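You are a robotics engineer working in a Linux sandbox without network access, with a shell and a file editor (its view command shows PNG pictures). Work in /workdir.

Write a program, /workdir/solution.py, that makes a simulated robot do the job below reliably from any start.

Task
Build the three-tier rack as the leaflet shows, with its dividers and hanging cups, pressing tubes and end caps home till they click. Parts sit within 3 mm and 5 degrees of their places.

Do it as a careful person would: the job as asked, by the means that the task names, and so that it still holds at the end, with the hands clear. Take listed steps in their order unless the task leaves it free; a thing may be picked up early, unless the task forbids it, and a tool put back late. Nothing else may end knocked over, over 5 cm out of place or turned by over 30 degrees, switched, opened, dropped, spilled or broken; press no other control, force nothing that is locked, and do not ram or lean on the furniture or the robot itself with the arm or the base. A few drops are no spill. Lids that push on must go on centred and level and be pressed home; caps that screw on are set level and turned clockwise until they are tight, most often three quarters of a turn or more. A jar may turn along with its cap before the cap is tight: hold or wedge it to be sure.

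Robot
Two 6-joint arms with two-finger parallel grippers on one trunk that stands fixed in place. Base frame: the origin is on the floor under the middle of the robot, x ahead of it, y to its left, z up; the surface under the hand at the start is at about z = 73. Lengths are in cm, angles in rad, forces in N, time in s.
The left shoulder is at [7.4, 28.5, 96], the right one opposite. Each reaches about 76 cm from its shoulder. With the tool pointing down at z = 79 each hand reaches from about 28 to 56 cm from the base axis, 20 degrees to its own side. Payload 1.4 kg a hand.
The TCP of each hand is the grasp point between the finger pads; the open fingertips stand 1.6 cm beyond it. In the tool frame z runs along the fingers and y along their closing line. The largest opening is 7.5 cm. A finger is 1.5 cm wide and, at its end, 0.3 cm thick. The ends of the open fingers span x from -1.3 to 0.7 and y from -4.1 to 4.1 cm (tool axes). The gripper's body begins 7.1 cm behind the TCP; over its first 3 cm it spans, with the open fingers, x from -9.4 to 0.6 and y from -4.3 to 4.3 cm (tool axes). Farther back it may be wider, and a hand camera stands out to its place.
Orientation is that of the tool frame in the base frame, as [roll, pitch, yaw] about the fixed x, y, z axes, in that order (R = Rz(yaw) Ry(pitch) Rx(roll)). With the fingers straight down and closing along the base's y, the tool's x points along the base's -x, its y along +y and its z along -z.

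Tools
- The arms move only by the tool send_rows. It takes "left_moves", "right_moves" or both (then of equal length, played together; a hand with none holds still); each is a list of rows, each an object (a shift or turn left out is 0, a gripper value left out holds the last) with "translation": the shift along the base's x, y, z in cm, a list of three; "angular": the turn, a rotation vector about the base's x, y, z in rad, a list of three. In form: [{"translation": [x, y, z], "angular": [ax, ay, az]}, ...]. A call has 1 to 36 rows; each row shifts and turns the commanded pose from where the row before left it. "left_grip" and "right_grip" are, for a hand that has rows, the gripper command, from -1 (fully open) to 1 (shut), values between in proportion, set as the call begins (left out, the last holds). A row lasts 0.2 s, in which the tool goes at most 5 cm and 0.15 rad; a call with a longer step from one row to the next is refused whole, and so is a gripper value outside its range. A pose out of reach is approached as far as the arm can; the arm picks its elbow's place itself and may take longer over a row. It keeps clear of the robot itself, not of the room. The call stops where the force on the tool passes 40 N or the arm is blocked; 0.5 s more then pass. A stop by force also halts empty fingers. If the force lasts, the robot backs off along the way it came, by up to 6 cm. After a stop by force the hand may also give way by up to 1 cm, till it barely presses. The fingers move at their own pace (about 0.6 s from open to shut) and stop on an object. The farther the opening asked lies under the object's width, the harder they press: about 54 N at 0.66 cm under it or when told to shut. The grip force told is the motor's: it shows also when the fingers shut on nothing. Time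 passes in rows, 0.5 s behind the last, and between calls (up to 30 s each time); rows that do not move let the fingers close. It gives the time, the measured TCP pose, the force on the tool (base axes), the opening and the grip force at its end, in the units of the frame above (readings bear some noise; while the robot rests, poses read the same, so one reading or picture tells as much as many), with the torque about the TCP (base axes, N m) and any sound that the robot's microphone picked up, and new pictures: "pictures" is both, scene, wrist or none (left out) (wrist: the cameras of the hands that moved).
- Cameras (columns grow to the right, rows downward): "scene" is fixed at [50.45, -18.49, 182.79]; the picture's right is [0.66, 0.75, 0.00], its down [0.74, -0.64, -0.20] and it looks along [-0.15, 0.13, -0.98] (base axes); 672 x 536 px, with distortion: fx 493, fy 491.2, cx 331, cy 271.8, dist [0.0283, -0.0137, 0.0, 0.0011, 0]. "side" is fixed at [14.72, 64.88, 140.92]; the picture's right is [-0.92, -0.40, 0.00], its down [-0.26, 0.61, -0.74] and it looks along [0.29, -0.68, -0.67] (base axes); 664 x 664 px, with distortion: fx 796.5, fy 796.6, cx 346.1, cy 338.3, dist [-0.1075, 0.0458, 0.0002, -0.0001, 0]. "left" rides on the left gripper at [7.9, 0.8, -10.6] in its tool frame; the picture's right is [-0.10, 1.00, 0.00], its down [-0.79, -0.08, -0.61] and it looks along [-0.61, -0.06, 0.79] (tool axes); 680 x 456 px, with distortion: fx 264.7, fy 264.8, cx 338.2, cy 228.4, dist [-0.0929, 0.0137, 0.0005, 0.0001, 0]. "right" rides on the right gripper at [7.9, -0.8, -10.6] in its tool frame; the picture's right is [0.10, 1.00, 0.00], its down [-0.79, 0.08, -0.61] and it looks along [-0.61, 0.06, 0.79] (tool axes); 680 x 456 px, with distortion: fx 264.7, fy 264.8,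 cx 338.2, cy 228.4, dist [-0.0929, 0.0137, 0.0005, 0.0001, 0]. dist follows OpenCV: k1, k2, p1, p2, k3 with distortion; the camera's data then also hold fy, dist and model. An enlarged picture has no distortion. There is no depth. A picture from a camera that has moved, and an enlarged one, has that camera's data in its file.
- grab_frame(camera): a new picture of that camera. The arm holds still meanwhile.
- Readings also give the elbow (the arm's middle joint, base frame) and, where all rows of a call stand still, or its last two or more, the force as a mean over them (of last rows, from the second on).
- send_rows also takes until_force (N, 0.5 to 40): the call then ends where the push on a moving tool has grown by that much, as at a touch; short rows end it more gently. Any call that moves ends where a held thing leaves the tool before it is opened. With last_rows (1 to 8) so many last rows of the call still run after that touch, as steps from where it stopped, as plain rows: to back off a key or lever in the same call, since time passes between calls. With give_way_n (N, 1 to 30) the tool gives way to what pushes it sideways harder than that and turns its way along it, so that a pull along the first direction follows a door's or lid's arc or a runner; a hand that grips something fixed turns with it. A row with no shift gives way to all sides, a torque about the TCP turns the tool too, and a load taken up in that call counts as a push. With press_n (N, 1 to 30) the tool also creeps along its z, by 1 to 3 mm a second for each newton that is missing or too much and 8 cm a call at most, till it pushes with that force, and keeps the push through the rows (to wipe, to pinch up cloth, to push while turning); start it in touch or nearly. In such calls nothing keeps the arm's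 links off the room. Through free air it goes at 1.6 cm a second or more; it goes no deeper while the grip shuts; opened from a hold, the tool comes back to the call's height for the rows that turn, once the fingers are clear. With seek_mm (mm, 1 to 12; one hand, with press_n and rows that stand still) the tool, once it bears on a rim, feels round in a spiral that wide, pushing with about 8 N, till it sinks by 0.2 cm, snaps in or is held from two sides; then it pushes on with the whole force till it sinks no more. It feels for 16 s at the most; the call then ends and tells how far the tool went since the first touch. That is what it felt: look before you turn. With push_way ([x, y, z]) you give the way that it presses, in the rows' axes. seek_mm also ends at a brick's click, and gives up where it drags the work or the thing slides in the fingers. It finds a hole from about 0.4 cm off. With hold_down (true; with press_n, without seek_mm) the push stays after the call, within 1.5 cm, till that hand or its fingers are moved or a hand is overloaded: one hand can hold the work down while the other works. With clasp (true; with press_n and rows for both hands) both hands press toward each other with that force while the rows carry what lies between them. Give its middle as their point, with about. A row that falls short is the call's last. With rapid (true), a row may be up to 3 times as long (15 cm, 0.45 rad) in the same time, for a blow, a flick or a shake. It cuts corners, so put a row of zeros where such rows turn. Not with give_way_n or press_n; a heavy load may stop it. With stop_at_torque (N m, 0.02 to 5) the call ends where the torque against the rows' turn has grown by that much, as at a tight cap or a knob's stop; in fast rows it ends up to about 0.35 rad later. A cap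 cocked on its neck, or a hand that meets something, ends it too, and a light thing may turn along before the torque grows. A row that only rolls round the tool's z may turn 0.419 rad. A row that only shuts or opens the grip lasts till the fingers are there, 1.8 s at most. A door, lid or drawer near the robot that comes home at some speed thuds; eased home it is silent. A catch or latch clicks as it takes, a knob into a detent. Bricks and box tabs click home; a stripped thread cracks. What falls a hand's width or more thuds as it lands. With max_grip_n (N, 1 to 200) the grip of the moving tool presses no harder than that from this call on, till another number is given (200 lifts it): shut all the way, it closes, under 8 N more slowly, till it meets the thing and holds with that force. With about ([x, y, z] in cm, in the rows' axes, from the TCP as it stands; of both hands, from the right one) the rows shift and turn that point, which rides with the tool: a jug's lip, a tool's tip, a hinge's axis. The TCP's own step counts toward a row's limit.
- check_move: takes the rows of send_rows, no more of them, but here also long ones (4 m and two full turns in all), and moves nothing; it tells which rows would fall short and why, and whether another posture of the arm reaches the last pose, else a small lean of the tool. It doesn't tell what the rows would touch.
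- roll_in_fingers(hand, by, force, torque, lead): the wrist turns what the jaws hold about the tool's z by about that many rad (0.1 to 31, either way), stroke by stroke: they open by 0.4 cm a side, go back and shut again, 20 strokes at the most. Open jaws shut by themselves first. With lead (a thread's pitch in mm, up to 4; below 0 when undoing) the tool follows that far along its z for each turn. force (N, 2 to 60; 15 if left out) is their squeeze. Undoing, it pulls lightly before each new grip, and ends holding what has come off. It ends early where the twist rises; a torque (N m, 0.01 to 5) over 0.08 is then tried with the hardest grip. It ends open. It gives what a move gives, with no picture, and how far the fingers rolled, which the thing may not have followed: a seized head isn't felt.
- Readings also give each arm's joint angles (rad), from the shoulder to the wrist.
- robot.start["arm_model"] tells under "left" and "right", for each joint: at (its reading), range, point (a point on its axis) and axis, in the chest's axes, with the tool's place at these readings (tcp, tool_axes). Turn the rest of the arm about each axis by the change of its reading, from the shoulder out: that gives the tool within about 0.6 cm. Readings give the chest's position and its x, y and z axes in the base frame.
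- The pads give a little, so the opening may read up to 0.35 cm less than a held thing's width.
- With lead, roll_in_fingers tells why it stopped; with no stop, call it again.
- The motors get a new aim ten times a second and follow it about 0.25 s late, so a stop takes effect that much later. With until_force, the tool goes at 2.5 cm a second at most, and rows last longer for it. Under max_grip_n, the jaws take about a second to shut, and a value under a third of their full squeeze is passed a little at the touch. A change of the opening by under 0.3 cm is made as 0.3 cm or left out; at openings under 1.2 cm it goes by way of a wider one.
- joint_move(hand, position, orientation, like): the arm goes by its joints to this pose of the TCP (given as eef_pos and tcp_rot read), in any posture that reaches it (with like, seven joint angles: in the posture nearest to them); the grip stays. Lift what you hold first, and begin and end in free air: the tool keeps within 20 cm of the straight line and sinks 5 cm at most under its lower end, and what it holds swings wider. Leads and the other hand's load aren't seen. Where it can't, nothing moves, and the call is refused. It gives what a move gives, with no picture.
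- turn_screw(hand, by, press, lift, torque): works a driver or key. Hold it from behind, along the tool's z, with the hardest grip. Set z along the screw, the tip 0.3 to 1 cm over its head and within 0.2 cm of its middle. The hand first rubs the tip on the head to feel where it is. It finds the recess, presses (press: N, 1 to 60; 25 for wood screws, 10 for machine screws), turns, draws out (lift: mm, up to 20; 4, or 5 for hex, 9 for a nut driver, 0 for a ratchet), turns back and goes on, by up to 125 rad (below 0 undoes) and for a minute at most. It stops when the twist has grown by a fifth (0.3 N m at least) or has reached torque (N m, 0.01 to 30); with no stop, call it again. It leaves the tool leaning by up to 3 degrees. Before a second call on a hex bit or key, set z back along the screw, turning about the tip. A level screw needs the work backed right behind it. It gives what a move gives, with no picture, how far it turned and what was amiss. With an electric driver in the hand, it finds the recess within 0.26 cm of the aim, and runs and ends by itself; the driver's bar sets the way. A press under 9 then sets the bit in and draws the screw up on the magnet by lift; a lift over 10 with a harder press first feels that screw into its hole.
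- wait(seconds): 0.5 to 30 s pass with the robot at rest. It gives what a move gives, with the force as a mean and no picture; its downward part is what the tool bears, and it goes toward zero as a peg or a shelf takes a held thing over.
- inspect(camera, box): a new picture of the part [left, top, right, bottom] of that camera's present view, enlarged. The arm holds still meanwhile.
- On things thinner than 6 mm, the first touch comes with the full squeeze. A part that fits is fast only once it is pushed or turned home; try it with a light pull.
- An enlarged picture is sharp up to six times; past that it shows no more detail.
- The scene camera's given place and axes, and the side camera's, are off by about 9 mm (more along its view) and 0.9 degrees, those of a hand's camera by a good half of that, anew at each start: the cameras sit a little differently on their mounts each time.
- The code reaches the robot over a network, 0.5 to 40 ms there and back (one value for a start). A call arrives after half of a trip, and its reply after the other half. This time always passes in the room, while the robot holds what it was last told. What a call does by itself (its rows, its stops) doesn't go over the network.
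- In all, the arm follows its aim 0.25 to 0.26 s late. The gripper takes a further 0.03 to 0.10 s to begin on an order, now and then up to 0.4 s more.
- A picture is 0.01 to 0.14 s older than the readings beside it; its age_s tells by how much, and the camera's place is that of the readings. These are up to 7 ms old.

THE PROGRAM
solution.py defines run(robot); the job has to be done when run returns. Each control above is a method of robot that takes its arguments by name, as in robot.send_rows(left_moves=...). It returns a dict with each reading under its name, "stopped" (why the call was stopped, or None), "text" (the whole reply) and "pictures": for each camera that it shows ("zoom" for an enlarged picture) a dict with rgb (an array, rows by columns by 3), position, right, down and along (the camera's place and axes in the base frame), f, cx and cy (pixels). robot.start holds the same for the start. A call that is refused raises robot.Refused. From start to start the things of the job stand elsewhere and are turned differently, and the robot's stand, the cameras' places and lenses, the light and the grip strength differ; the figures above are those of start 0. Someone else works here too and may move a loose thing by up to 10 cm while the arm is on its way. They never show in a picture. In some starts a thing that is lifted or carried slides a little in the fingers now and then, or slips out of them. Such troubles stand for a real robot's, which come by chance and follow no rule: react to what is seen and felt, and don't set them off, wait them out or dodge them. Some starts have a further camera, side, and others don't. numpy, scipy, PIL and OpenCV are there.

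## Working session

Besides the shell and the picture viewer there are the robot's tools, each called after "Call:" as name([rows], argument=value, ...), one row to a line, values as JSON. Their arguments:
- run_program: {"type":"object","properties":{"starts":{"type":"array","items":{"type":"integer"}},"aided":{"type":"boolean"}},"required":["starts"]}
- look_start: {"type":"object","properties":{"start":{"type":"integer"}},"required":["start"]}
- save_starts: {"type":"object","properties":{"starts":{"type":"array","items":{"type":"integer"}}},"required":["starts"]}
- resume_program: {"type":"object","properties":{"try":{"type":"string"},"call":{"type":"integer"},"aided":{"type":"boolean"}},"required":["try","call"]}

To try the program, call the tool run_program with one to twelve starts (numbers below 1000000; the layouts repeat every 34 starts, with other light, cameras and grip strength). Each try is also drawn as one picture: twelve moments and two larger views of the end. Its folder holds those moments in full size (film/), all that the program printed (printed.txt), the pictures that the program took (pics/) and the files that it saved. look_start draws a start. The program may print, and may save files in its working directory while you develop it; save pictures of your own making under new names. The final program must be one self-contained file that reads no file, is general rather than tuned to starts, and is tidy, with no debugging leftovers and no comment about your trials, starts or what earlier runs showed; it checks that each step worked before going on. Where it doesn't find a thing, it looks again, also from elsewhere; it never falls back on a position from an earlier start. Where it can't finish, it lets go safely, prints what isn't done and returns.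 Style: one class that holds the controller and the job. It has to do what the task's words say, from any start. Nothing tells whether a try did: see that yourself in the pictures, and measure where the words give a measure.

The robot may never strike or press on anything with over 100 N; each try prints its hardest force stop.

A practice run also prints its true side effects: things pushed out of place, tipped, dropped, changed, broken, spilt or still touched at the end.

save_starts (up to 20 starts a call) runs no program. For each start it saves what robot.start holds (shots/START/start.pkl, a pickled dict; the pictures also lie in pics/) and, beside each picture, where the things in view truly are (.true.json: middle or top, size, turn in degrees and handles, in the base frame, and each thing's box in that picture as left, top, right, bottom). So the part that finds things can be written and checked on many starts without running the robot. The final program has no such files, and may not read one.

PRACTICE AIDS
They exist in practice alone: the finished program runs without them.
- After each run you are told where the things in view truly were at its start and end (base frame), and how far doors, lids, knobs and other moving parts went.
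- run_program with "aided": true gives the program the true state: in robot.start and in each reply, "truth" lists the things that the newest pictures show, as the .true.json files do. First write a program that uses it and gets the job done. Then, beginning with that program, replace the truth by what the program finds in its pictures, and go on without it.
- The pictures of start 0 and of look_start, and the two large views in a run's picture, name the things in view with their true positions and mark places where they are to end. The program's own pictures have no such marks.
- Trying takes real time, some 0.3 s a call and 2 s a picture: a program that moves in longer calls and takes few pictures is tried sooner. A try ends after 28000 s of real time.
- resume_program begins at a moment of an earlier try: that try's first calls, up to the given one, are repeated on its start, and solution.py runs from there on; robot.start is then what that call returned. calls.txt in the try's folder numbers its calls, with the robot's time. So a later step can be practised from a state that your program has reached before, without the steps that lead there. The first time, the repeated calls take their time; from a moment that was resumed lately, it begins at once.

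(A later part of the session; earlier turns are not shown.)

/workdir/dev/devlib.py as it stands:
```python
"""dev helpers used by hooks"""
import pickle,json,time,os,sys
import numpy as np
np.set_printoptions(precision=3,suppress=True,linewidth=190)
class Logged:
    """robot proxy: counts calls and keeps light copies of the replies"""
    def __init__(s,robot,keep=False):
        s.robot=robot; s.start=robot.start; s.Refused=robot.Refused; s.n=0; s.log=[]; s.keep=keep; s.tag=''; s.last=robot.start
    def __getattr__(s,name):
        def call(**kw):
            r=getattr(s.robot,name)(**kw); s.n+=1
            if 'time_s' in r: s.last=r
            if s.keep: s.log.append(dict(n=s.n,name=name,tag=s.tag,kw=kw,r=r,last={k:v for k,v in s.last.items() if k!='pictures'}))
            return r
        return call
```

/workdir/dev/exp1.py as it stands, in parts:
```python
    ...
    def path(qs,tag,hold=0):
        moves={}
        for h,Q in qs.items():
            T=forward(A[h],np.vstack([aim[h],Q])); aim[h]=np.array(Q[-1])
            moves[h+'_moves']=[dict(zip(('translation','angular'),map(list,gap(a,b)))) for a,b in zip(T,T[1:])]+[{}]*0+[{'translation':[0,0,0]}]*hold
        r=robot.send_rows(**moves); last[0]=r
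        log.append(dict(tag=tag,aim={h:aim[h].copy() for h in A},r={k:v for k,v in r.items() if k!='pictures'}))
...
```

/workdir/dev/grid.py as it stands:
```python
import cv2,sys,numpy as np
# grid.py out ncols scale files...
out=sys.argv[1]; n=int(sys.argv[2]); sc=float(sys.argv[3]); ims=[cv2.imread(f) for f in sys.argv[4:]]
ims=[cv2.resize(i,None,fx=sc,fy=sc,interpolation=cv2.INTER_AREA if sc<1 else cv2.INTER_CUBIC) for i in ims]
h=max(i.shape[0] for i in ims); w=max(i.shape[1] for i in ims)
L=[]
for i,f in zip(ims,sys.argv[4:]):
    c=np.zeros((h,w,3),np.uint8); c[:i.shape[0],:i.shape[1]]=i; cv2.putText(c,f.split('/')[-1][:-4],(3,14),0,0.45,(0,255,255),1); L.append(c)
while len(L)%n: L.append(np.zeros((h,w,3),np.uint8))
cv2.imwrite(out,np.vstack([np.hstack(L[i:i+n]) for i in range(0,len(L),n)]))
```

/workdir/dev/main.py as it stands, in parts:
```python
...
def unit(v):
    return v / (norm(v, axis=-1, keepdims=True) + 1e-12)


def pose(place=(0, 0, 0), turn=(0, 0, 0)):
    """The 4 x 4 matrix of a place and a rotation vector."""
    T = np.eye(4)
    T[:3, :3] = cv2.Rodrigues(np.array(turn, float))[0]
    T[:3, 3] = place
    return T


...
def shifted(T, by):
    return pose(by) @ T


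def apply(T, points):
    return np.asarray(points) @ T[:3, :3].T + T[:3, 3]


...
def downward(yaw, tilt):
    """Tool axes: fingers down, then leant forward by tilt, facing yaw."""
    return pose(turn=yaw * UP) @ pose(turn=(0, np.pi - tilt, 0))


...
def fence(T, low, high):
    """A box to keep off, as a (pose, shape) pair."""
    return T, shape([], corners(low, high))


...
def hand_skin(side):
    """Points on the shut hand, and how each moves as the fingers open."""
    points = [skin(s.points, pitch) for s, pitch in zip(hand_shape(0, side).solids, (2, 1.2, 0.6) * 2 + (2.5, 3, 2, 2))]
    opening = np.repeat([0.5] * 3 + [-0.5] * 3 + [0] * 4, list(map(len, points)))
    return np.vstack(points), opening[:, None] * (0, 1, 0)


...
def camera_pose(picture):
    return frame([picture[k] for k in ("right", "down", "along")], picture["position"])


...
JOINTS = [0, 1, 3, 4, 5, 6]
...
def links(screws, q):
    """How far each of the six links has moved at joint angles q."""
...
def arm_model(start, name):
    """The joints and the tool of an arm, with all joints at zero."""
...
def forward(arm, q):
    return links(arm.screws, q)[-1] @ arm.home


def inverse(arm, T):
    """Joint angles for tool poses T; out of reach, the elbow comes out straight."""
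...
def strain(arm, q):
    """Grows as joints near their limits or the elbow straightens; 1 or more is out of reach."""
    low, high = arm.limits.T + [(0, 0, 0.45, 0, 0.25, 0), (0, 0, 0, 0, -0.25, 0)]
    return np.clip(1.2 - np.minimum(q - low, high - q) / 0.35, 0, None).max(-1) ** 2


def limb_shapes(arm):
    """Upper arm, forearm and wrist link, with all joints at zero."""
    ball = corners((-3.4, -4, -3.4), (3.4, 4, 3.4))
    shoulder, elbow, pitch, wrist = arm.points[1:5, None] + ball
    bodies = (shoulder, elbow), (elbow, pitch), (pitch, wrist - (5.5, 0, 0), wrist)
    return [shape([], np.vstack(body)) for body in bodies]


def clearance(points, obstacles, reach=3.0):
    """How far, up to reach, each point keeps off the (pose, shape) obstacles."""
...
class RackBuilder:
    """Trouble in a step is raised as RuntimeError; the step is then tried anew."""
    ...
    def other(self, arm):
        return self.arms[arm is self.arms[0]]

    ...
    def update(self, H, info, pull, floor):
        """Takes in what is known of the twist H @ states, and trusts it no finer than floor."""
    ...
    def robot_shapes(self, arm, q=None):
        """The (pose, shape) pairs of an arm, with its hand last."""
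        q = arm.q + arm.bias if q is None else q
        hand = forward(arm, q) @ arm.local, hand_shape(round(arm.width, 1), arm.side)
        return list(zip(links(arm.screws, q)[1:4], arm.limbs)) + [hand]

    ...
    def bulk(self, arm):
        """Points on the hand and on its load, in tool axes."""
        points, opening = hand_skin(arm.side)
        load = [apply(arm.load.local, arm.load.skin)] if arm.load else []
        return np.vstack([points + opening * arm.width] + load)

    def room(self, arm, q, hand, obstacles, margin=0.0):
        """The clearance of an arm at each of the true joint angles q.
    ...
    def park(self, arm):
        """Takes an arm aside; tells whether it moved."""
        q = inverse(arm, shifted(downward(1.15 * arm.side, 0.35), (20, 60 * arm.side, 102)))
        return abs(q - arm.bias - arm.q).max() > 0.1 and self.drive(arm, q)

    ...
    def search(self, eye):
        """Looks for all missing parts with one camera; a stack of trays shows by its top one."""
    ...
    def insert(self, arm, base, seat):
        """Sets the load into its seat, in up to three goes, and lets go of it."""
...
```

View /workdir/dev/g.png

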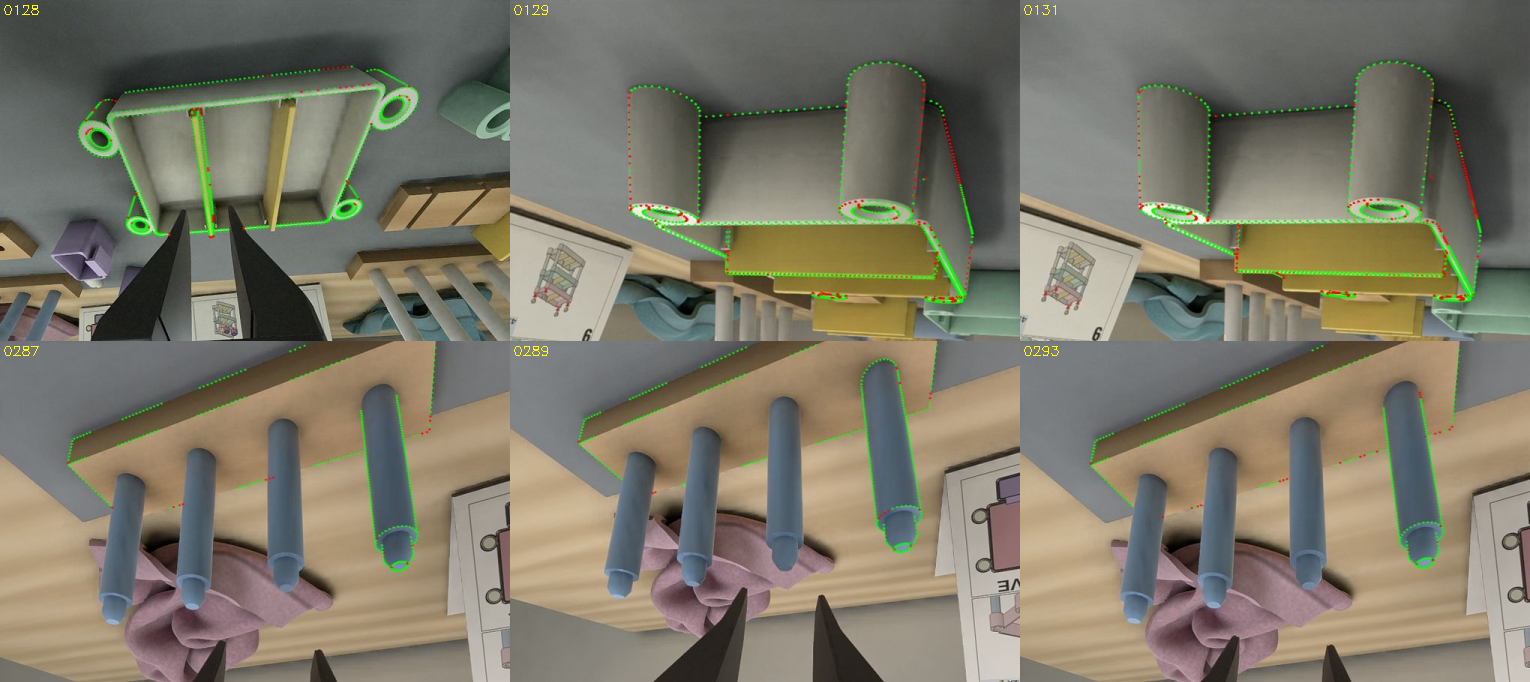

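```bash
cd /workdir && grep -h TEXT runs/018_start*/log.txt | cut -c12-200 | sort | uniq -c | sort -rn | head; grep -n "glide right" runs/018_start8/log.txt | head -30 | tail -22| cut -c1-130; sed -n '225,290p' runs/018_start8/calls.txt | grep -i right | cut -c1-200 | head -30; cat dev/src/c_arm.py
```

```text
     40   TEXT heard: snap
160:  70   116   glide right miss [-0.08   0.119  0.179] F [-6. -5. -0.] dq [-4.  5. -2. -1. -1.  1.]
162:  72   117   glide right miss [ 0.121 -0.023  0.097] F [ 0. -1.  0.] dq [-2.  6.  1. -1. -1.  1.]
164:  74   120   glide right miss [-0.512 -0.386 -0.995] F [-1. -1. -3.] dq [  0. -19.  -5.  -6.  -2.   0.]
168:  78   124   glide right miss [-0.245 -0.416 -0.148] F [ 0.  1. -1.] dq [  2.  -4.  -1. -14.  -7.   3.]
169:  79   125   glide right miss [-0.032 -0.106  0.116] F [-2. -2.  0.] dq [  2.  -1.  -0. -21. -11.   3.]
171:  81   128   glide right miss [-0.014 -0.14  -0.198] F [-1.  0. -2.] dq [ 4. -3. -5.  5.  3.  2.]
527: 288   470   glide right miss [ 3.548 -5.462  2.659] F [-5. -1. -1.] dq [ 117.  -91.  316. -344.  -89. -304.]
530: 290   471   glide right miss [ 2.942 -3.868  3.36 ] F [-2. -0.  0.] dq [ 115.  -78.  301. -342. -101. -309.]
533: 291   474   glide right miss [ 3.693 -5.399  2.727] F [-1.  0. -1.] dq [ 119. -214.  504. -443.  -49. -306.]
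538: 294   478   glide right miss [ 3.422 -5.472  2.495] F [-2. -1.  0.] dq [ 117.  -94.  318. -346.  -88. -306.]
541: 296   480   glide right miss [ 2.987 -3.848  3.371] F [-2.  0.  1.] dq [ 116.  -79.  302. -341.  -96. -306.]
544: 297   482   glide right miss [ 3.703 -5.513  2.72 ] F [ 0.  0. -1.] dq [ 120. -207.  492. -432.  -51. -306.]
549: 300   487   glide right miss [ 3.473 -5.463  2.508] F [-1. -0.  0.] dq [ 134.   17.  212. -342.  -52. -332.]
552: 302   488   glide right miss [ 2.246 -4.222  1.17 ] F [-2. -1.  0.] dq [ 133.   25.  195. -329.  -66. -332.]
555: 303   491   glide right miss [ 3.701 -5.49   2.182] F [-1.  1. -0.] dq [ 142.  -72.  308. -390.   -9. -325.]
560: 306   496   glide right miss [ 5.161 -6.694  5.461] F [-1. -0.  0.] dq [ 180. -292.  789. -544.   69. -295.]
563: 308   497   glide right miss [ 5.194 -5.735  6.14 ] F [0. 1. 1.] dq [ 182. -230.  662. -481.   76. -305.]
570: 311   502   glide right miss [ 4.952 -6.87   5.302] F [-1. -1.  0.] dq [ 193.  -86.  408. -409.   48. -304.]
574: 313   503   glide right miss [ 4.813 -5.963  6.412] F [-1. -0. -1.] dq [ 190.  -65.  388. -394.   52. -311.]


# ---------------------------------------------------------------- arms

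JOINTS = [0, 1, 3, 4, 5, 6]


def screw(point, axis):
    S = np.zeros((4, 4))
    S[:3] = np.c_[np.cross(np.eye(3), axis), np.cross(point, axis)]
    return S


def links(screws, q):
    """How far each of the six links has moved at joint angles q."""
    T, moved = np.eye(4), []
    for S, angle in zip(screws, np.moveaxis(q, -1, 0)):
        angle = angle[..., None, None]
        T = T @ (np.eye(4) + np.sin(angle) * S + (1 - np.cos(angle)) * S @ S)
        moved.append(T)
    return moved


def arm_model(start, name):
    """The joints and the tool of an arm, with all joints at zero."""
    model, chest = start["arm_model"][name], np.array(start["chest position"])
    at, limits, points, axes = (np.array(model[k])[JOINTS] for k in ("at", "range", "point", "axis"))
    back = links(map(screw, points + chest, unit(axes)), -at)
    points = np.array([apply(T, p) for T, p in zip(back, points + chest)])
    axes = np.round([T[:3, :3] @ a for T, a in zip(back, axes)])
    home = back[-1] @ frame(model["tool_axes"], model["tcp"] + chest)
    home[:3, :3] = home[:3, :3].round()
    screws = list(map(screw, points, axes))
    points[4, 0] = points[5, 0]
    return Record(name=name, side=-axes[0, 2], limits=limits, points=points, home=home, screws=screws)


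def forward(arm, q):
    return links(arm.screws, q)[-1] @ arm.home


def inverse(arm, T):
    """Joint angles for tool poses T; out of reach, the elbow comes out straight."""
    move, s = T @ inv(arm.home), arm.side
    wrist = move[..., :3, :3] @ arm.points[4] + move[..., :3, 3] - arm.points[0]
    yaw = np.arctan2(wrist[..., 1], wrist[..., 0])
    M = Rotation.from_rotvec(-yaw[..., None] * UP).as_matrix() @ move[..., :3, :3]
    pitch = np.arctan2(-s * M[..., 0, 1], -s * M[..., 2, 1])
    shoulder, upper, fore, last = np.diff(arm.points[:5], axis=0) @ (1j, 0, 1)
    span = wrist[..., 2] + 1j * norm(wrist[..., :2], axis=-1) - shoulder - last * np.exp(1j * pitch)
    cosine = (abs(span) ** 2 - abs(upper) ** 2 - abs(fore) ** 2) / abs(2 * upper * fore)
    elbow = np.arccos(cosine.clip(-1, 1)) - np.angle(fore / upper)
    lean = np.angle(span / (upper + fore * np.exp(1j * elbow)))
    return np.stack([-s * yaw, lean, elbow, np.angle(np.exp(1j * (pitch - lean - elbow))),
                     np.arccos(M[..., 1, 1].clip(-1, 1)),
                     np.arctan2(-s * M[..., 1, 0], s * M[..., 1, 2])], -1)


def joint_rates(arm, q):
    """The tool's twist about the base's origin per unit of each joint angle."""
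    S = [T @ S @ inv(T) for T, S in zip(links(arm.screws, q), arm.screws)]
    return np.array(S)[:, (0, 1, 2, 2, 0, 1), (3, 3, 3, 1, 2, 0)].T


def strain(arm, q):
    """Grows as joints near their limits or the elbow straightens; 1 or more is out of reach."""
    low, high = arm.limits.T + [(0, 0, 0.45, 0, 0.25, 0), (0, 0, 0, 0, -0.25, 0)]
    return np.clip(1.2 - np.minimum(q - low, high - q) / 0.35, 0, None).max(-1) ** 2


def limb_shapes(arm):
    """Upper arm, forearm and wrist link, with all joints at zero."""
    ball = corners((-3.4, -4, -3.4), (3.4, 4, 3.4))
    shoulder, elbow, pitch, wrist = arm.points[1:5, None] + ball
    bodies = (shoulder, elbow), (elbow, pitch), (pitch, wrist - (5.5, 0, 0), wrist)
    return [shape([], np.vstack(body)) for body in bodies]


def clearance(points, obstacles, reach=3.0):
    """How far, up to reach, each point keeps off the (pose, shape) obstacles."""
    flat = points.reshape(-1, 3)
    x, y, z = flat.T.copy()
    room = np.full(len(flat), reach)
    for T, body in obstacles:
        box = apply(T, body.box)
        low, high = box.min(0) - reach, box.max(0) + reach
        i = np.flatnonzero((x > low[0]) & (x < high[0]) & (y > low[1]) & (y < high[1])
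                           & (z > low[2]) & (z < high[2]))
        local = apply(inv(T), flat[i]).T
        for s in body.solids if len(i) else ():
            d = abs(local - s.centre[:, None]) - s.half[:, None]
            room[i] = np.minimum(room[i], norm(np.maximum(d, 0), axis=0) + np.minimum(d.max(0), 0))
    return room.reshape(points.shape[:-1])
```

```bash
cd /workdir && head -5 runs/018_start8/calls.txt | cut -c1-300; sed -n '82,288p' runs/018_start8/calls.txt | grep -v -E "inspect|grab" | cut -c1-110 | awk '{printf "%s | ", $0} NR%3==0{print ""}' | cut -c1-330 | head -50; grep -E "right cream|right green" runs/018_start8/log.txt | awk '{print $1}' | uniq | tr '\n' ' '
```

```text
1 0.3 s grab_frame
2 0.4 s grab_frame
3 4.2 s send_rows
4 8.8 s send_rows
5 8.8 s grab_frame
83 129.6 s send_rows | 84 134.1 s send_rows | 86 135.8 s send_rows | 
88 137.3 s send_rows | 89 138.2 s send_rows | 90 140.0 s send_rows | 
92 145.9 s send_rows | 93 149.5 s send_rows | 94 150.6 s send_rows | 
95 158.1 s send_rows | 98 159.8 s send_rows | 101 162.2 s send_rows | 
102 163.3 s send_rows | 103 165.5 s send_rows | 104 167.4 s send_rows | 
105 168.6 s send_rows | 106 169.7 s send_rows | 107 170.7 s send_rows | 
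108 172.8 s send_rows | 111 176.4 s send_rows | 113 178.1 s send_rows | 
115 179.6 s send_rows | 116 180.5 s send_rows | 117 182.3 s send_rows | 
119 189.4 s send_rows | 120 194.4 s send_rows | 121 201.6 s send_rows | 
124 203.3 s send_rows | 127 205.7 s send_rows | 128 206.8 s send_rows | 
129 209.0 s send_rows | 130 210.9 s send_rows | 131 212.1 s send_rows | 
132 213.2 s send_rows | 133 214.2 s send_rows | 134 216.3 s send_rows | 
137 217.6 s send_rows | 138 221.3 s send_rows | 140 223.0 s send_rows | 
142 224.5 s send_rows | 143 225.4 s send_rows | 144 227.2 s send_rows | 
146 234.7 s send_rows | 147 242.4 s send_rows | 148 248.9 s send_rows | 
151 250.5 s send_rows | 154 252.8 s send_rows | 155 254.1 s send_rows | 
156 255.2 s send_rows | 157 256.4 s send_rows | 158 257.6 s send_rows | 
159 259.3 s send_rows | 160 260.3 s send_rows | 161 262.4 s send_rows | 
162 269.8 s send_rows | 164 271.5 s send_rows | 166 273.0 s send_rows | 
167 273.9 s send_rows | 168 275.7 s send_rows | 170 281.7 s send_rows | 
171 289.5 s send_rows | 172 294.4 s send_rows | 175 296.0 s send_rows | 
178 298.3 s send_rows | 179 299.6 s send_rows | 180 300.8 s send_rows | 
181 301.9 s send_rows | 182 303.1 s send_rows | 183 304.8 s send_rows | 
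184 305.8 s send_rows | 185 307.9 s send_rows | 186 315.3 s send_rows | 
188 317.0 s send_rows | 190 318.5 s send_rows | 191 319.5 s send_rows | 
192 321.2 s send_rows | 194 328.7 s send_rows | 195 332.1 s send_rows | 
198 334.1 s send_rows | 201 336.3 s send_rows | 202 337.5 s send_rows | 
203 338.6 s send_rows | 204 339.8 s send_rows | 205 340.9 s send_rows | 
206 342.5 s send_rows | 207 343.4 s send_rows | 208 345.4 s send_rows | 
209 350.6 s send_rows | 211 352.2 s send_rows | 213 353.7 s send_rows | 
214 354.7 s send_rows | 215 356.5 s send_rows | 217 361.6 s send_rows | 
218 364.7 s send_rows | 221 366.5 s send_rows | 224 368.8 s send_rows | 
225 369.9 s send_rows | 226 371.1 s send_rows | 227 372.2 s send_rows | 
228 373.4 s send_rows | 229 374.7 s send_rows | 230 375.7 s send_rows | 
231 377.8 s send_rows | 232 378.6 s send_rows | 233 382.8 s send_rows | 
235 384.4 s send_rows | 237 385.9 s send_rows | 238 386.8 s send_rows | 
239 388.4 s send_rows | 241 395.7 s send_rows | 242 400.9 s send_rows | 
243 408.2 s send_rows | 246 410.0 s send_rows | 249 411.4 s send_rows | 
252 413.5 s send_rows | 253 414.9 s send_rows | 254 416.0 s send_rows | 
255 417.0 s send_rows | 256 419.1 s send_rows | 259 423.4 s send_rows | 
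261 425.1 s send_rows | 263 426.6 s send_rows | 264 427.5 s send_rows | 
265 429.2 s send_rows | 267 435.9 s send_rows | 268 440.5 s send_rows | 
269 447.6 s send_rows | 272 449.5 s send_rows | 275 451.8 s send_rows | 
276 452.9 s send_rows | 277 455.1 s send_rows | 278 457.0 s send_rows | 
279 458.2 s send_rows | 280 459.3 s send_rows | 281 460.3 s send_rows | 
282 462.4 s send_rows | 285 463.8 s send_rows | 286 468.1 s send_rows | 
288 469.8 s send_rows | 
32 69 71 75 77 82 97 100 110 123 126 136 150 153 174 177 197 200 220 223 245 248 251 258 271 274 284 
```

```bash
cd /workdir && cat > dev/u1.py <<'E'
import sys,json,glob,re,numpy as np,pickle
sys.path.insert(0,'dev'); from main import *
np.set_printoptions(precision=2,suppress=True,linewidth=190)
d='runs/018_start8'
st=pickle.load(open('shots/8/start.pkl','rb')); arm=arm_model(st,'right'); q=np.array(st['right_joint angles'])[JOINTS]; mount=inv(forward(arm,q))@camera_pose(st['pictures']['right'])
print(arm.limits.T)
fs=sorted(glob.glob(d+'/pics/*.json')); last=None
for f in fs:
    j=json.load(open(f)); C=camera_pose(j)
    if C[2,3]>130 or 'side' in f or 'left' in f: continue
    if j['f']>0:
        T=C@inv(mount); qq=inverse(arm,T)
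        if abs(forward(arm,qq)-T).max()>.05 or C[1,3]>5: continue
        if last is None or abs(qq-last).max()>.1: print(f[-14:],qq,T[:3,3], 'sight',(C[:3,3]+25*T[:3,:3]@unit(np.array([-.35,0,1]))))
        last=qq
E
python3 dev/u1.py | tail -22; grep INSERT runs/018_start8/log.txt | cut -c1-70
```

```text
/204_zoom.json [0.81 0.48 1.61 1.47 1.91 2.62] [30.63 -9.14 89.16] sight [ 29.43 -15.85  78.13]
/205_zoom.json [ 0.03 -0.69  2.44  0.86  1.23 -0.24] [ 24.3  -24.87  95.39] sight [ 30.84 -21.08  84.85]
/207_zoom.json [0.82 0.51 1.64 1.43 1.91 2.63] [30.41 -9.01 87.44] sight [ 29.15 -15.86  76.5 ]
/208_zoom.json [ 0.03 -0.69  2.44  0.86  1.23 -0.24] [ 24.3  -24.87  95.38] sight [ 30.84 -21.09  84.85]
/230_zoom.json [ 0.63 -0.01  2.28  0.11  1.47  0.31] [34.73 -5.28 91.05] sight [41.66  0.35 81.65]
/255_zoom.json [ 0.86 -0.18  2.08  0.79  1.64  0.83] [24.03 -5.59 96.82] sight [28.66 -2.67 85.06]
/282_zoom.json [ 0.52 -0.36  2.15  0.61  1.42 -0.13] [ 31.85 -12.94 100.83] sight [39.13 -7.44 91.62]
/309_zoom.json [0.87 0.36 1.46 1.04 1.93 0.98] [34.22 -0.29 96.71] sight [40.   -1.49 85.16]
/310_zoom.json [ 0.18 -0.46  2.65 -0.22  0.82  0.15] [ 32.98 -12.99  98.86] sight [40.65 -3.24 95.07]
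/312_zoom.json [0.87 0.37 1.5  1.   1.93 0.98] [34.29 -0.26 95.21] sight [40.02 -1.55 83.65]
/313_zoom.json [ 0.18 -0.46  2.65 -0.22  0.82  0.15] [ 32.98 -12.99  98.85] sight [40.65 -3.24 95.06]
/322_zoom.json [0.85 0.42 1.36 1.17 1.81 0.99] [32.73 -0.04 96.16] sight [36.65 -1.21 83.86]
/323_zoom.json [ 0.18 -0.46  2.65 -0.22  0.82  0.15] [ 32.96 -12.97  98.84] sight [40.62 -3.22 95.05]
/327_zoom.json [0.18 0.55 1.57 0.44 1.81 0.61] [ 55.42 -22.53  88.47] sight [ 62.53 -25.2   77.97]
/329_zoom.json [0.17 0.68 1.48 0.41 1.81 0.6 ] [ 57.99 -22.86  85.83] sight [ 65.07 -25.62  75.33]
/333_zoom.json [0.17 0.57 1.55 0.46 1.81 0.61] [ 55.61 -22.82  88.21] sight [ 62.54 -25.52  77.59]
/335_zoom.json [0.17 0.68 1.47 0.42 1.81 0.61] [ 57.9  -22.66  85.68] sight [ 64.91 -25.39  75.12]
/339_zoom.json [ 0.2   0.4   2.08 -0.26  1.88  0.59] [ 54.42 -22.8   87.06] sight [ 64.62 -25.58  79.55]
/341_zoom.json [ 0.19  0.54  1.97 -0.29  1.87  0.58] [ 57.37 -22.75  85.08] sight [ 67.59 -25.55  77.6 ]
/346_zoom.json [0.18 1.14 0.31 1.49 1.92 1.47] [ 59.51 -22.1   91.85] sight [ 61.94 -26.54  79.91]
/351_zoom.json [0.09 0.55 1.46 0.54 1.67 0.6 ] [ 56.71 -24.4   91.64] sight [ 63.82 -25.84  80.9 ]
/353_zoom.json [0.09 0.65 1.39 0.49 1.66 0.6 ] [ 58.9  -24.12  89.23] sight [ 66.11 -25.51  78.54]
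  91   140 INSERT divider left [33.97   1.967 77.287] z [ 0.183 -0.004
 118   182 INSERT divider left [33.864 -3.363 77.26 ] z [ 0.18  -0.005
 145   227 INSERT white tube left [37.963 -9.329 85.321] z [-0.008 -0.
 169   276 INSERT white tube left [29.964 -9.311 85.107] z [-0.011 -0.
 193   321 INSERT white tube left [37.944  8.496 85.26 ] z [-0.012 -0.
 216   356 INSERT white tube left [29.995  8.67  85.132] z [-0.014 -0.
 240   388 INSERT green tray left [33.807  7.32  89.824] z [ 0.329 -0.
 266   429 INSERT divider left [34.078 -0.547 90.778] z [ 0.341 -0.016
```

```bash
cd /workdir && python3 - <<'E'
import sys,json,glob,re,numpy as np,pickle
sys.path.insert(0,'dev'); from main import *
np.set_printoptions(precision=2,suppress=True,linewidth=190)
d='runs/018_start8'
st=pickle.load(open('shots/8/start.pkl','rb')); arm=arm_model(st,'right'); q=np.array(st['right_joint angles'])[JOINTS]; mount=inv(forward(arm,q))@camera_pose(st['pictures']['right'])
print(arm.limits.T)
for n in (82,97,123,150,174):
    for f in glob.glob(d+'/pics/*.json'):
        pass
fs=sorted(glob.glob(d+'/pics/*.json')); last=None
for f in fs:
    k=int(f.split('/')[-1][:3]); j=json.load(open(f)); C=camera_pose(j)
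    if not 85<k<206 or C[2,3]>130: continue
    T=C@inv(mount); qq=inverse(arm,T)
    if T[1,3]<-10 and (last is None or abs(qq-last).max()>.1): print(f[-14:],qq,T[:3,3], 'sight',(C[:3,3]+25*T[:3,:3]@unit(np.array([-.35,0,1])))); last=qq
E
```

```text
[[-2.58 -1.54  0.03 -1.54  0.03 -2.06]
 [ 3.02  2.06  3.05  1.54  3.11  2.06]]
/148_zoom.json [ 0.27 -0.09  2.82 -0.4   0.73 -0.64] [ 29.51 -12.43  85.72] sight [33.84 -1.59 80.08]
/178_zoom.json [ 0.28 -0.41  2.79 -0.07  1.1  -0.39] [ 30.09 -16.79  87.89] sight [37.36 -9.25 80.24]
/205_zoom.json [ 0.03 -0.69  2.44  0.86  1.23 -0.24] [ 24.3  -24.87  95.39] sight [ 30.84 -21.08  84.85]
```

```bash
cd /workdir
cat > dev/exp6.py <<'E'
import pickle,numpy as np
def run(robot,G):
    globals().update({k:v for k,v in G.items() if not k.startswith('__') and k!='run'})
    s=RackBuilder(robot); out=[]
    for a in s.arms[::-1]: s.park(a)
    rng=np.random.default_rng(1)
    for arm in s.arms:
        k=0
        while k<350:
            tools=np.array([shifted(downward(rng.uniform(-2,2),rng.uniform(-.3,1.5))@pose(turn=(rng.uniform(-.3,.3),0,0)),rng.uniform((15,-45,78),(50,45,112))) for _ in range(50)])
            q=inverse(arm,tools); q=q[(strain(arm,q)<1)&(s.room(arm,q,s.bulk(arm),[s.deck]+s.robot_shapes(s.other(arm)))>1.2)]
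            for g in q:
                mid=g.copy(); mid[1]=min(mid[1],0)-.2; mid[2]=min(mid[2],1.7); mid[3]=.7
                path=np.r_[np.linspace(arm.aim,mid,17),np.linspace(mid,g,21)[1:]]
                T=forward(arm,path); rows=[{"translation":a.tolist(),"angular":b.tolist()} for a,b in map(gap,T,T[1:])]
                try: r=robot.check_move(**{arm.name+'_moves':rows})
                except robot.Refused as e: r={'text':'REF '+str(e)}
                out.append((arm.name,path,s.room(arm,path,s.bulk(arm),[s.deck]+s.robot_shapes(s.other(arm))),r)); k+=1
    arm=s.arms[1]; r0=s.reading
    r=robot.joint_move(hand='right',position=list(r0['right_eef_pos']),orientation=list(r0['right_tcp_rot']),like=list(r0['right_joint angles']))
    pickle.dump((out,{k:v for k,v in r0.items() if k!='pictures'},r),open('chk.pkl','wb'))
E
cat dev/main.py > solution.py; cat >> solution.py <<'E'
import sys; sys.path.insert(0,'/workdir/dev')
import exp6
def run(robot): exp6.run(robot,globals())
E
```

```text
(no output)
```

Call:
run_program(starts=[8])

```text
start 8: the program ran to its end; ended at 38 s after 717 calls; force stops 0; side effects: none; picture: runs/019_start8/film.png
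truly, at the start (base frame, cm): cream rack tray middle [44.9, 4.9, 75.4], turned -90.0 degrees; green rack tray middle [30.1, 36.4, 75.4], turned 76.0 degrees; pink rack tray middle [30.3, -29.3, 75.4], turned 85.0 degrees; yellow tray divider middle [45.4, 40.8, 76.2], turned -90.0 degrees; yellow tray divider middle [45.4, 36.2, 76.2], turned -90.0 degrees; yellow tray divider middle [45.4, 31.6, 76.2], turned -90.0 degrees; yellow tray divider middle [45.4, 27.0, 76.2], turned -90.0 degrees; purple hanging cup middle [31.9, 13.8, 76.0], turned 75.0 degrees; purple hanging cup middle [25.3, -2.3, 76.0], turned -15.0 degrees; long white tube middle [55.9, 40.8, 80.2], turned -90.0 degrees; long white tube middle [55.9, 36.2, 80.2], turned -90.0 degrees; long white tube middle [55.9, 31.6, 80.2], turned -90.0 degrees; long white tube middle [55.9, 27.0, 80.2], turned -90.0 degrees; short blue tube middle [55.9, -17.2, 79.0], turned -90.0 degrees; short blue tube middle [55.9, -21.8, 79.0], turned -90.0 degrees; short blue tube middle [55.9, -26.4, 79.0], turned -90.0 degrees
truly, at the end (base frame, cm): cream rack tray middle [44.9, 4.9, 75.4], turned -90.0 degrees; green rack tray middle [30.1, 36.4, 75.4], turned 76.0 degrees; pink rack tray middle [30.3, -29.3, 75.4], turned 85.0 degrees; yellow tray divider middle [45.4, 40.8, 76.2], turned -90.0 degrees; yellow tray divider middle [45.4, 36.2, 76.2], turned -90.0 degrees; yellow tray divider middle [45.4, 31.6, 76.2], turned -90.0 degrees; yellow tray divider middle [45.4, 27.0, 76.2], turned -90.0 degrees; purple hanging cup middle [31.9, 13.8, 76.0], turned 75.0 degrees; purple hanging cup middle [25.3, -2.3, 76.0], turned -15.0 degrees; long white tube middle [55.9, 40.8, 80.2], turned -90.0 degrees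; long white tube middle [55.9, 36.2, 80.2], turned -90.0 degrees; long white tube middle [55.9, 31.6, 80.2], turned -90.0 degrees; long white tube middle [55.9, 27.0, 80.2], turned -90.0 degrees; short blue tube middle [55.9, -17.2, 79.0], turned -90.0 degrees; short blue tube middle [55.9, -21.8, 79.0], turned -90.0 degrees; short blue tube middle [55.9, -26.4, 79.0], turned -90.0 degrees
```

```bash
cd /workdir && python3 - <<'E'
import pickle,numpy as np,re,collections
np.set_printoptions(precision=2,suppress=True,linewidth=190)
out,r0,r=pickle.load(open('runs/019_start8/chk.pkl','rb'))
c=collections.Counter(re.sub(r'[-\d.]+','#',o[3]['text'])[:260] for o in out)
for k,v in c.most_common(8): print(v,repr(k))
print(out[0][3])
bad=[o for o in out if o[3]['text']!=out[0][3]['text']]
print(len(out),len(bad)); print(bad[0][3]) if bad else 0
print(r0['right_joint angles'],r['right_joint angles'],r0['right_eef_pos'],r['right_eef_pos'],r['time_s'],[k for k in r])
E
```

```text
702 'every row is in reach'
2 "left hand would fall short: row # (row #: the arm would meet the robot's body; short by # cm and # rad; no clear posture reaches the last pose from here; it does with the tool turned by [#, #, #] rad about the base axes)"
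2 "right hand would fall short: row # (row #: the arm would meet the robot's body; short by # cm and # rad; no clear posture reaches the last pose from here; it does with the tool turned by [#, #, #] rad about the base axes)"
1 "left hand would fall short: row #, # (row #: the arm would meet the robot's body; short by # cm and # rad; no clear posture reaches the last pose from here; it does with the tool turned by [#, #, #] rad about the base axes)"
1 "left hand would fall short: row #, #, #, #, #, #, #, #, #, #, #, #, #, #, #, #, #, #, #, #, # (row #: the arm would meet the robot's body; short by # cm and # rad; another posture of the arm reaches the last pose)"
1 'left hand would fall short: row #, #, #, #, #, #, #, #, #, #, #, #, # (row #: joint # at its end (# is at the shoulder); short by # cm and # rad; no clear posture reaches the last pose from here; it does with the tool turned by [#, #, #] rad about the base axe'
1 "left hand would fall short: row #, #, #, # (row #: the arm would meet the robot's body; short by # cm and # rad; another posture of the arm reaches the last pose)"
1 "right hand would fall short: row #, #, #, # (row #: the arm would meet the robot's body; short by # cm and # rad; no clear posture reaches the last pose from here; it does with the tool turned by [#, #, #] rad about the base axes)"
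{'stopped': None, 'text': 'every row is in reach', 'every row is in reach': '', 'pictures': {}}
714 12
{'stopped': None, 'text': "left hand would fall short: row 36 (row 36: the arm would meet the robot's body; short by 0.4 cm and 0.017 rad; no clear posture reaches the last pose from here; it does with the tool turned by [-0.244, 0.087, 0.052] rad about the base axes)", 'left hand would fall short': "row 36 (row 36: the arm would meet the robot's body; short by 0.4 cm and 0.017 rad; no clear posture reaches the last pose from here; it does with the tool turned by [-0.244, 0.087, 0.052] rad about the base axes)", 'pictures': {}}
[-1.131, 0.077, 0.0, 1.588, 1.129, 1.578, 0.01] [-1.131, 0.077, 0.0, 1.588, 1.129, 1.578, 0.01] [20.0, -59.92, 101.88] [19.99, -59.91, 101.87] 38.5 ['stopped', 'text', 'time_s', 'left_eef_pos', 'left_tcp_rot', 'left_wrist_force', 'left_torque', 'left_width', 'left_gripper_force', 'left_joint angles', 'left_elbow', 'right_eef_pos', 'right_tcp_rot', 'right_wrist_force', 'right_torque', 'right_width', 'right_gripper_force', 'right_joint angles', 'right_elbow', 'chest position', 'chest axes', 'pictures']
```

```bash
cd /workdir && python3 - <<'E'
import pickle,numpy as np,re,sys
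sys.path.insert(0,'dev'); from main import *
np.set_printoptions(precision=2,suppress=True,linewidth=190)
out,r0,r=pickle.load(open('runs/019_start8/chk.pkl','rb'))
st=pickle.load(open('shots/8/start.pkl','rb')); A={n:arm_model(st,n) for n in('left','right')}
def selfroom(arm,q):
    L=limb_shapes(arm); m=links(arm.screws,q); p,o=hand_skin(arm.side); P=apply(m[5]@arm.home,p+7.5*o)
    col=fence(pose(arm.points[0]*(1,1,0)),(-5,-5,85),(5,5,100))
    return [clearance(P,[b],8).min().round(1) for b in ((m[1],L[0]),(m[2],L[1]),col)]
for n,path,room,x in out:
    if x['text']!='every row is in reach':
        k=int(re.search(r'row (\d+)',x['text'])[1]); print(n,k,path[k],forward(A[n],path[k])[:3,3],room[k].round(1),selfroom(A[n],path[k]),re.search(r': ([^;:]*); short by ([\d.]+)',x['text']).groups())
ok=np.array([selfroom(A[n],path[-1]) for n,path,room,x in out if x['text']=='every row is in reach'])
print(np.sort(ok,0)[:12].T); print(A['left'].points)
print(selfroom(A['right'],np.array([ 0.28,-0.41,2.79,-0.07,1.1,-0.39])),selfroom(A['right'],np.array([0.03,-0.69,2.44,0.86,1.23,-0.24])))
E
```

```text
left 36 [1.13 0.91 1.09 1.32 1.44 0.78] [18.57 -8.49 84.76] 1.3 [np.int64(8), np.int64(-3), np.int64(8)] ("the arm would meet the robot's body", '0.4')
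left 35 [ 1.29 -0.85  2.46  1.13  2.26  0.75] [17.4  20.27 96.84] 3.0 [np.int64(-1), np.int64(-3), np.int64(-2)] ("the arm would meet the robot's body", '1.8')
left 36 [-0.51 -0.71  2.57  0.65  1.9   0.33] [21.94 43.58 93.21] 3.0 [np.int64(0), np.int64(-3), np.int64(0)] ("the arm would meet the robot's body", '2.0')
left 16 [ 1.   -0.2   0.61  0.7   0.89 -0.37] [ 10.17   6.55 152.54] 3.0 [np.int64(8), np.int64(-2), np.int64(8)] ("the arm would meet the robot's body", '1.0')
left 16 [ 1.06 -1.64  1.7   0.7   1.53  0.01] [  0.88  37.73 133.33] 1.1 [np.int64(8), np.int64(-2), np.int64(8)] ('joint 2 at its end (1 is at the shoulder)', '4.2')
left 16 [ 1.27 -0.2   0.72  0.7   1.23 -0.44] [ 10.34   2.68 150.44] 3.0 [np.int64(8), np.int64(-3), np.int64(8)] ("the arm would meet the robot's body", '6.0')
right 33 [ 0.12 -0.96  2.44  0.86  2.03  0.27] [ 24.34 -34.24 100.31] 3.0 [np.int64(0), np.int64(-3), np.int64(0)] ("the arm would meet the robot's body", '0.5')
right 34 [-0.09 -1.26  2.52  0.66  1.19 -0.13] [ 24.91 -26.12 105.33] 3.0 [np.int64(0), np.int64(-3), np.int64(0)] ("the arm would meet the robot's body", '0.6')
right 17 [ 1.32 -0.14  0.58  0.73  1.58  0.54] [ 10.63  -3.5  152.84] 3.0 [np.int64(8), np.int64(-3), np.int64(8)] ("the arm would meet the robot's body", '2.3')
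right 36 [-0.93 -0.88  2.38  1.33  0.96 -0.68] [ 17.41 -33.1   97.91] 3.0 [np.int64(0), np.int64(-3), np.int64(0)] ("the arm would meet the robot's body", '0.6')
right 36 [-0.5  -0.79  2.42  1.3   1.59  0.49] [ 15.06 -32.97  94.73] 2.8 [np.int64(0), np.int64(-3), np.int64(0)] ("the arm would meet the robot's body", '0.3')
right 18 [ 0.32 -0.96  1.76  0.72  1.63  0.14] [ 23.07 -24.78 129.54] 3.0 [np.int64(8), np.int64(-3), np.int64(8)] ("the arm can't take that pose from this posture", '1.7')
[[ 0  0  0  0  0  1  1  1  1  1  2  2]
 [-4 -4 -3 -3 -3 -3 -3 -3 -3 -3 -3 -3]
 [-1  0  1  1  1  1  1  1  1  1  1  2]]
[[  6.    30.    91.91]
 [  8.01  30.    96.  ]
 [  8.    30.   122.39]
 [  1.99  30.   146.89]
 [  2.    30.   154.29]
 [  2.    26.47 154.3 ]]
[np.int64(7), np.int64(-2), np.int64(6)] [np.int64(0), np.int64(-3), np.int64(0)]
```

```bash
cd /workdir && awk '$1>=186 && $1<=198' runs/018_start3/log.txt | grep -E "fit|INS" | cut -c1-120;  python3 dev/grid.py dev/g.png 3 0.75 runs/018_start3/ov/{0190,0191,0196,0197,0258,0259}.jpg
```

```text
 187   281    fit left cream tray n 229 q 0.92 s 1.1 blur 3.7 [-0.199  0.056  0.085  0.001  0.002 -0.   ]
 187   281    fit left white tube n 225 q 0.87 s 1.4 blur 1.5 [-0.05   0.009  0.064 -0.004 -0.001 -0.   ]
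 187   281    fit left white tube n 194 q 0.84 s 0.7 blur 1.5 [-0.001  0.033  0.001  0.001 -0.002  0.   ]
 188   281    fit right cream tray n 635 q 0.78 s 0.4 blur 1.4 [ 0.014 -0.021  0.007  0.    -0.001  0.001]
 188   281    fitW right cream tray n 638 q 0.79 s 0.4 blur 10.8 [ 0.039 -0.007 -0.005  0.004 -0.002  0.001]
 188   281    fit right white tube n 196 q 0.88 s 0.2 blur 0.7 [-0.006  0.002  0.001 -0.    -0.     0.   ]
 188   281    fit right white tube n 136 q 0.86 s 0.6 blur 1.1 [ 0.001  0.01  -0.022  0.001  0.006 -0.   ]
 190   283    fit left cream tray n 239 q 0.91 s 0.7 blur 1.3 [ 0.016 -0.034 -0.034 -0.     0.     0.001]
 190   283    fit left white tube n 223 q 0.87 s 1.0 blur 1.0 [-0.032  0.01   0.028 -0.    -0.001  0.   ]
 190   283    fit left white tube n 194 q 0.80 s 0.2 blur 0.4 [ 0.002  0.002  0.001 -0.    -0.001  0.   ]
 191   283    fit right cream tray n 618 q 0.78 s 0.3 blur 0.4 [-0.004 -0.002 -0.001  0.    -0.     0.   ]
 191   283    fitW right cream tray n 621 q 0.76 s 0.4 blur 11.2 [-0.02   0.006 -0.006  0.004 -0.001  0.001]
 191   283    fit right white tube n 196 q 0.89 s 0.1 blur 0.4 [-0.001  0.    -0.     0.    -0.    -0.   ]
 191   283    fit right white tube n 151 q 0.87 s 0.2 blur 0.6 [ 0.006  0.005 -0.003  0.     0.    -0.001]
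 193   284    fit left cream tray n 234 q 0.91 s 1.4 blur 1.2 [ 0.058 -0.047 -0.036 -0.    -0.     0.001]
 193   284    fit left white tube n 221 q 0.88 s 1.7 blur 1.0 [-0.049  0.026  0.038 -0.001 -0.001  0.001]
 193   284    fit left white tube n 194 q 0.81 s 0.1 blur 0.3 [ 0.     0.002  0.     0.    -0.    -0.   ]
 194   284    fit right cream tray n 617 q 0.77 s 0.3 blur 0.3 [-0.004  0.003 -0.001  0.    -0.     0.   ]
 194   284    fitW right cream tray n 621 q 0.78 s 0.3 blur 11.3 [-0.035  0.012 -0.003  0.003 -0.001  0.001]
 194   284    fit right white tube n 196 q 0.92 s 0.1 blur 0.3 [ 0.001 -0.001 -0.001  0.    -0.    -0.   ]
 194   284    fit right white tube n 162 q 0.88 s 0.6 blur 0.5 [ 0.015  0.003 -0.009  0.     0.     0.   ]
 196   285    fit left cream tray n 234 q 0.91 s 0.6 blur 1.2 [-0.025 -0.019 -0.004 -0.     0.     0.001]
 196   285    fit left white tube n 223 q 0.84 s 0.8 blur 0.9 [-0.023  0.009  0.022 -0.001 -0.     0.   ]
 196   285    fit left white tube n 196 q 0.82 s 0.2 blur 0.3 [ 0.003  0.002 -0.    -0.    -0.     0.   ]
 197   285    fit right cream tray n 615 q 0.79 s 0.2 blur 0.3 [-0.002 -0.001 -0.001  0.    -0.     0.   ]
 197   285    fitW right cream tray n 620 q 0.78 s 0.3 blur 11.4 [-0.018  0.005 -0.003  0.003 -0.001  0.   ]
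 197   285    fit right white tube n 196 q 0.90 s 0.1 blur 0.3 [ 0.     0.001  0.001 -0.    -0.    -0.   ]
 197   285    fit right white tube n 155 q 0.85 s 0.1 blur 0.5 [-0.     0.003  0.001  0.    -0.    -0.001]
```

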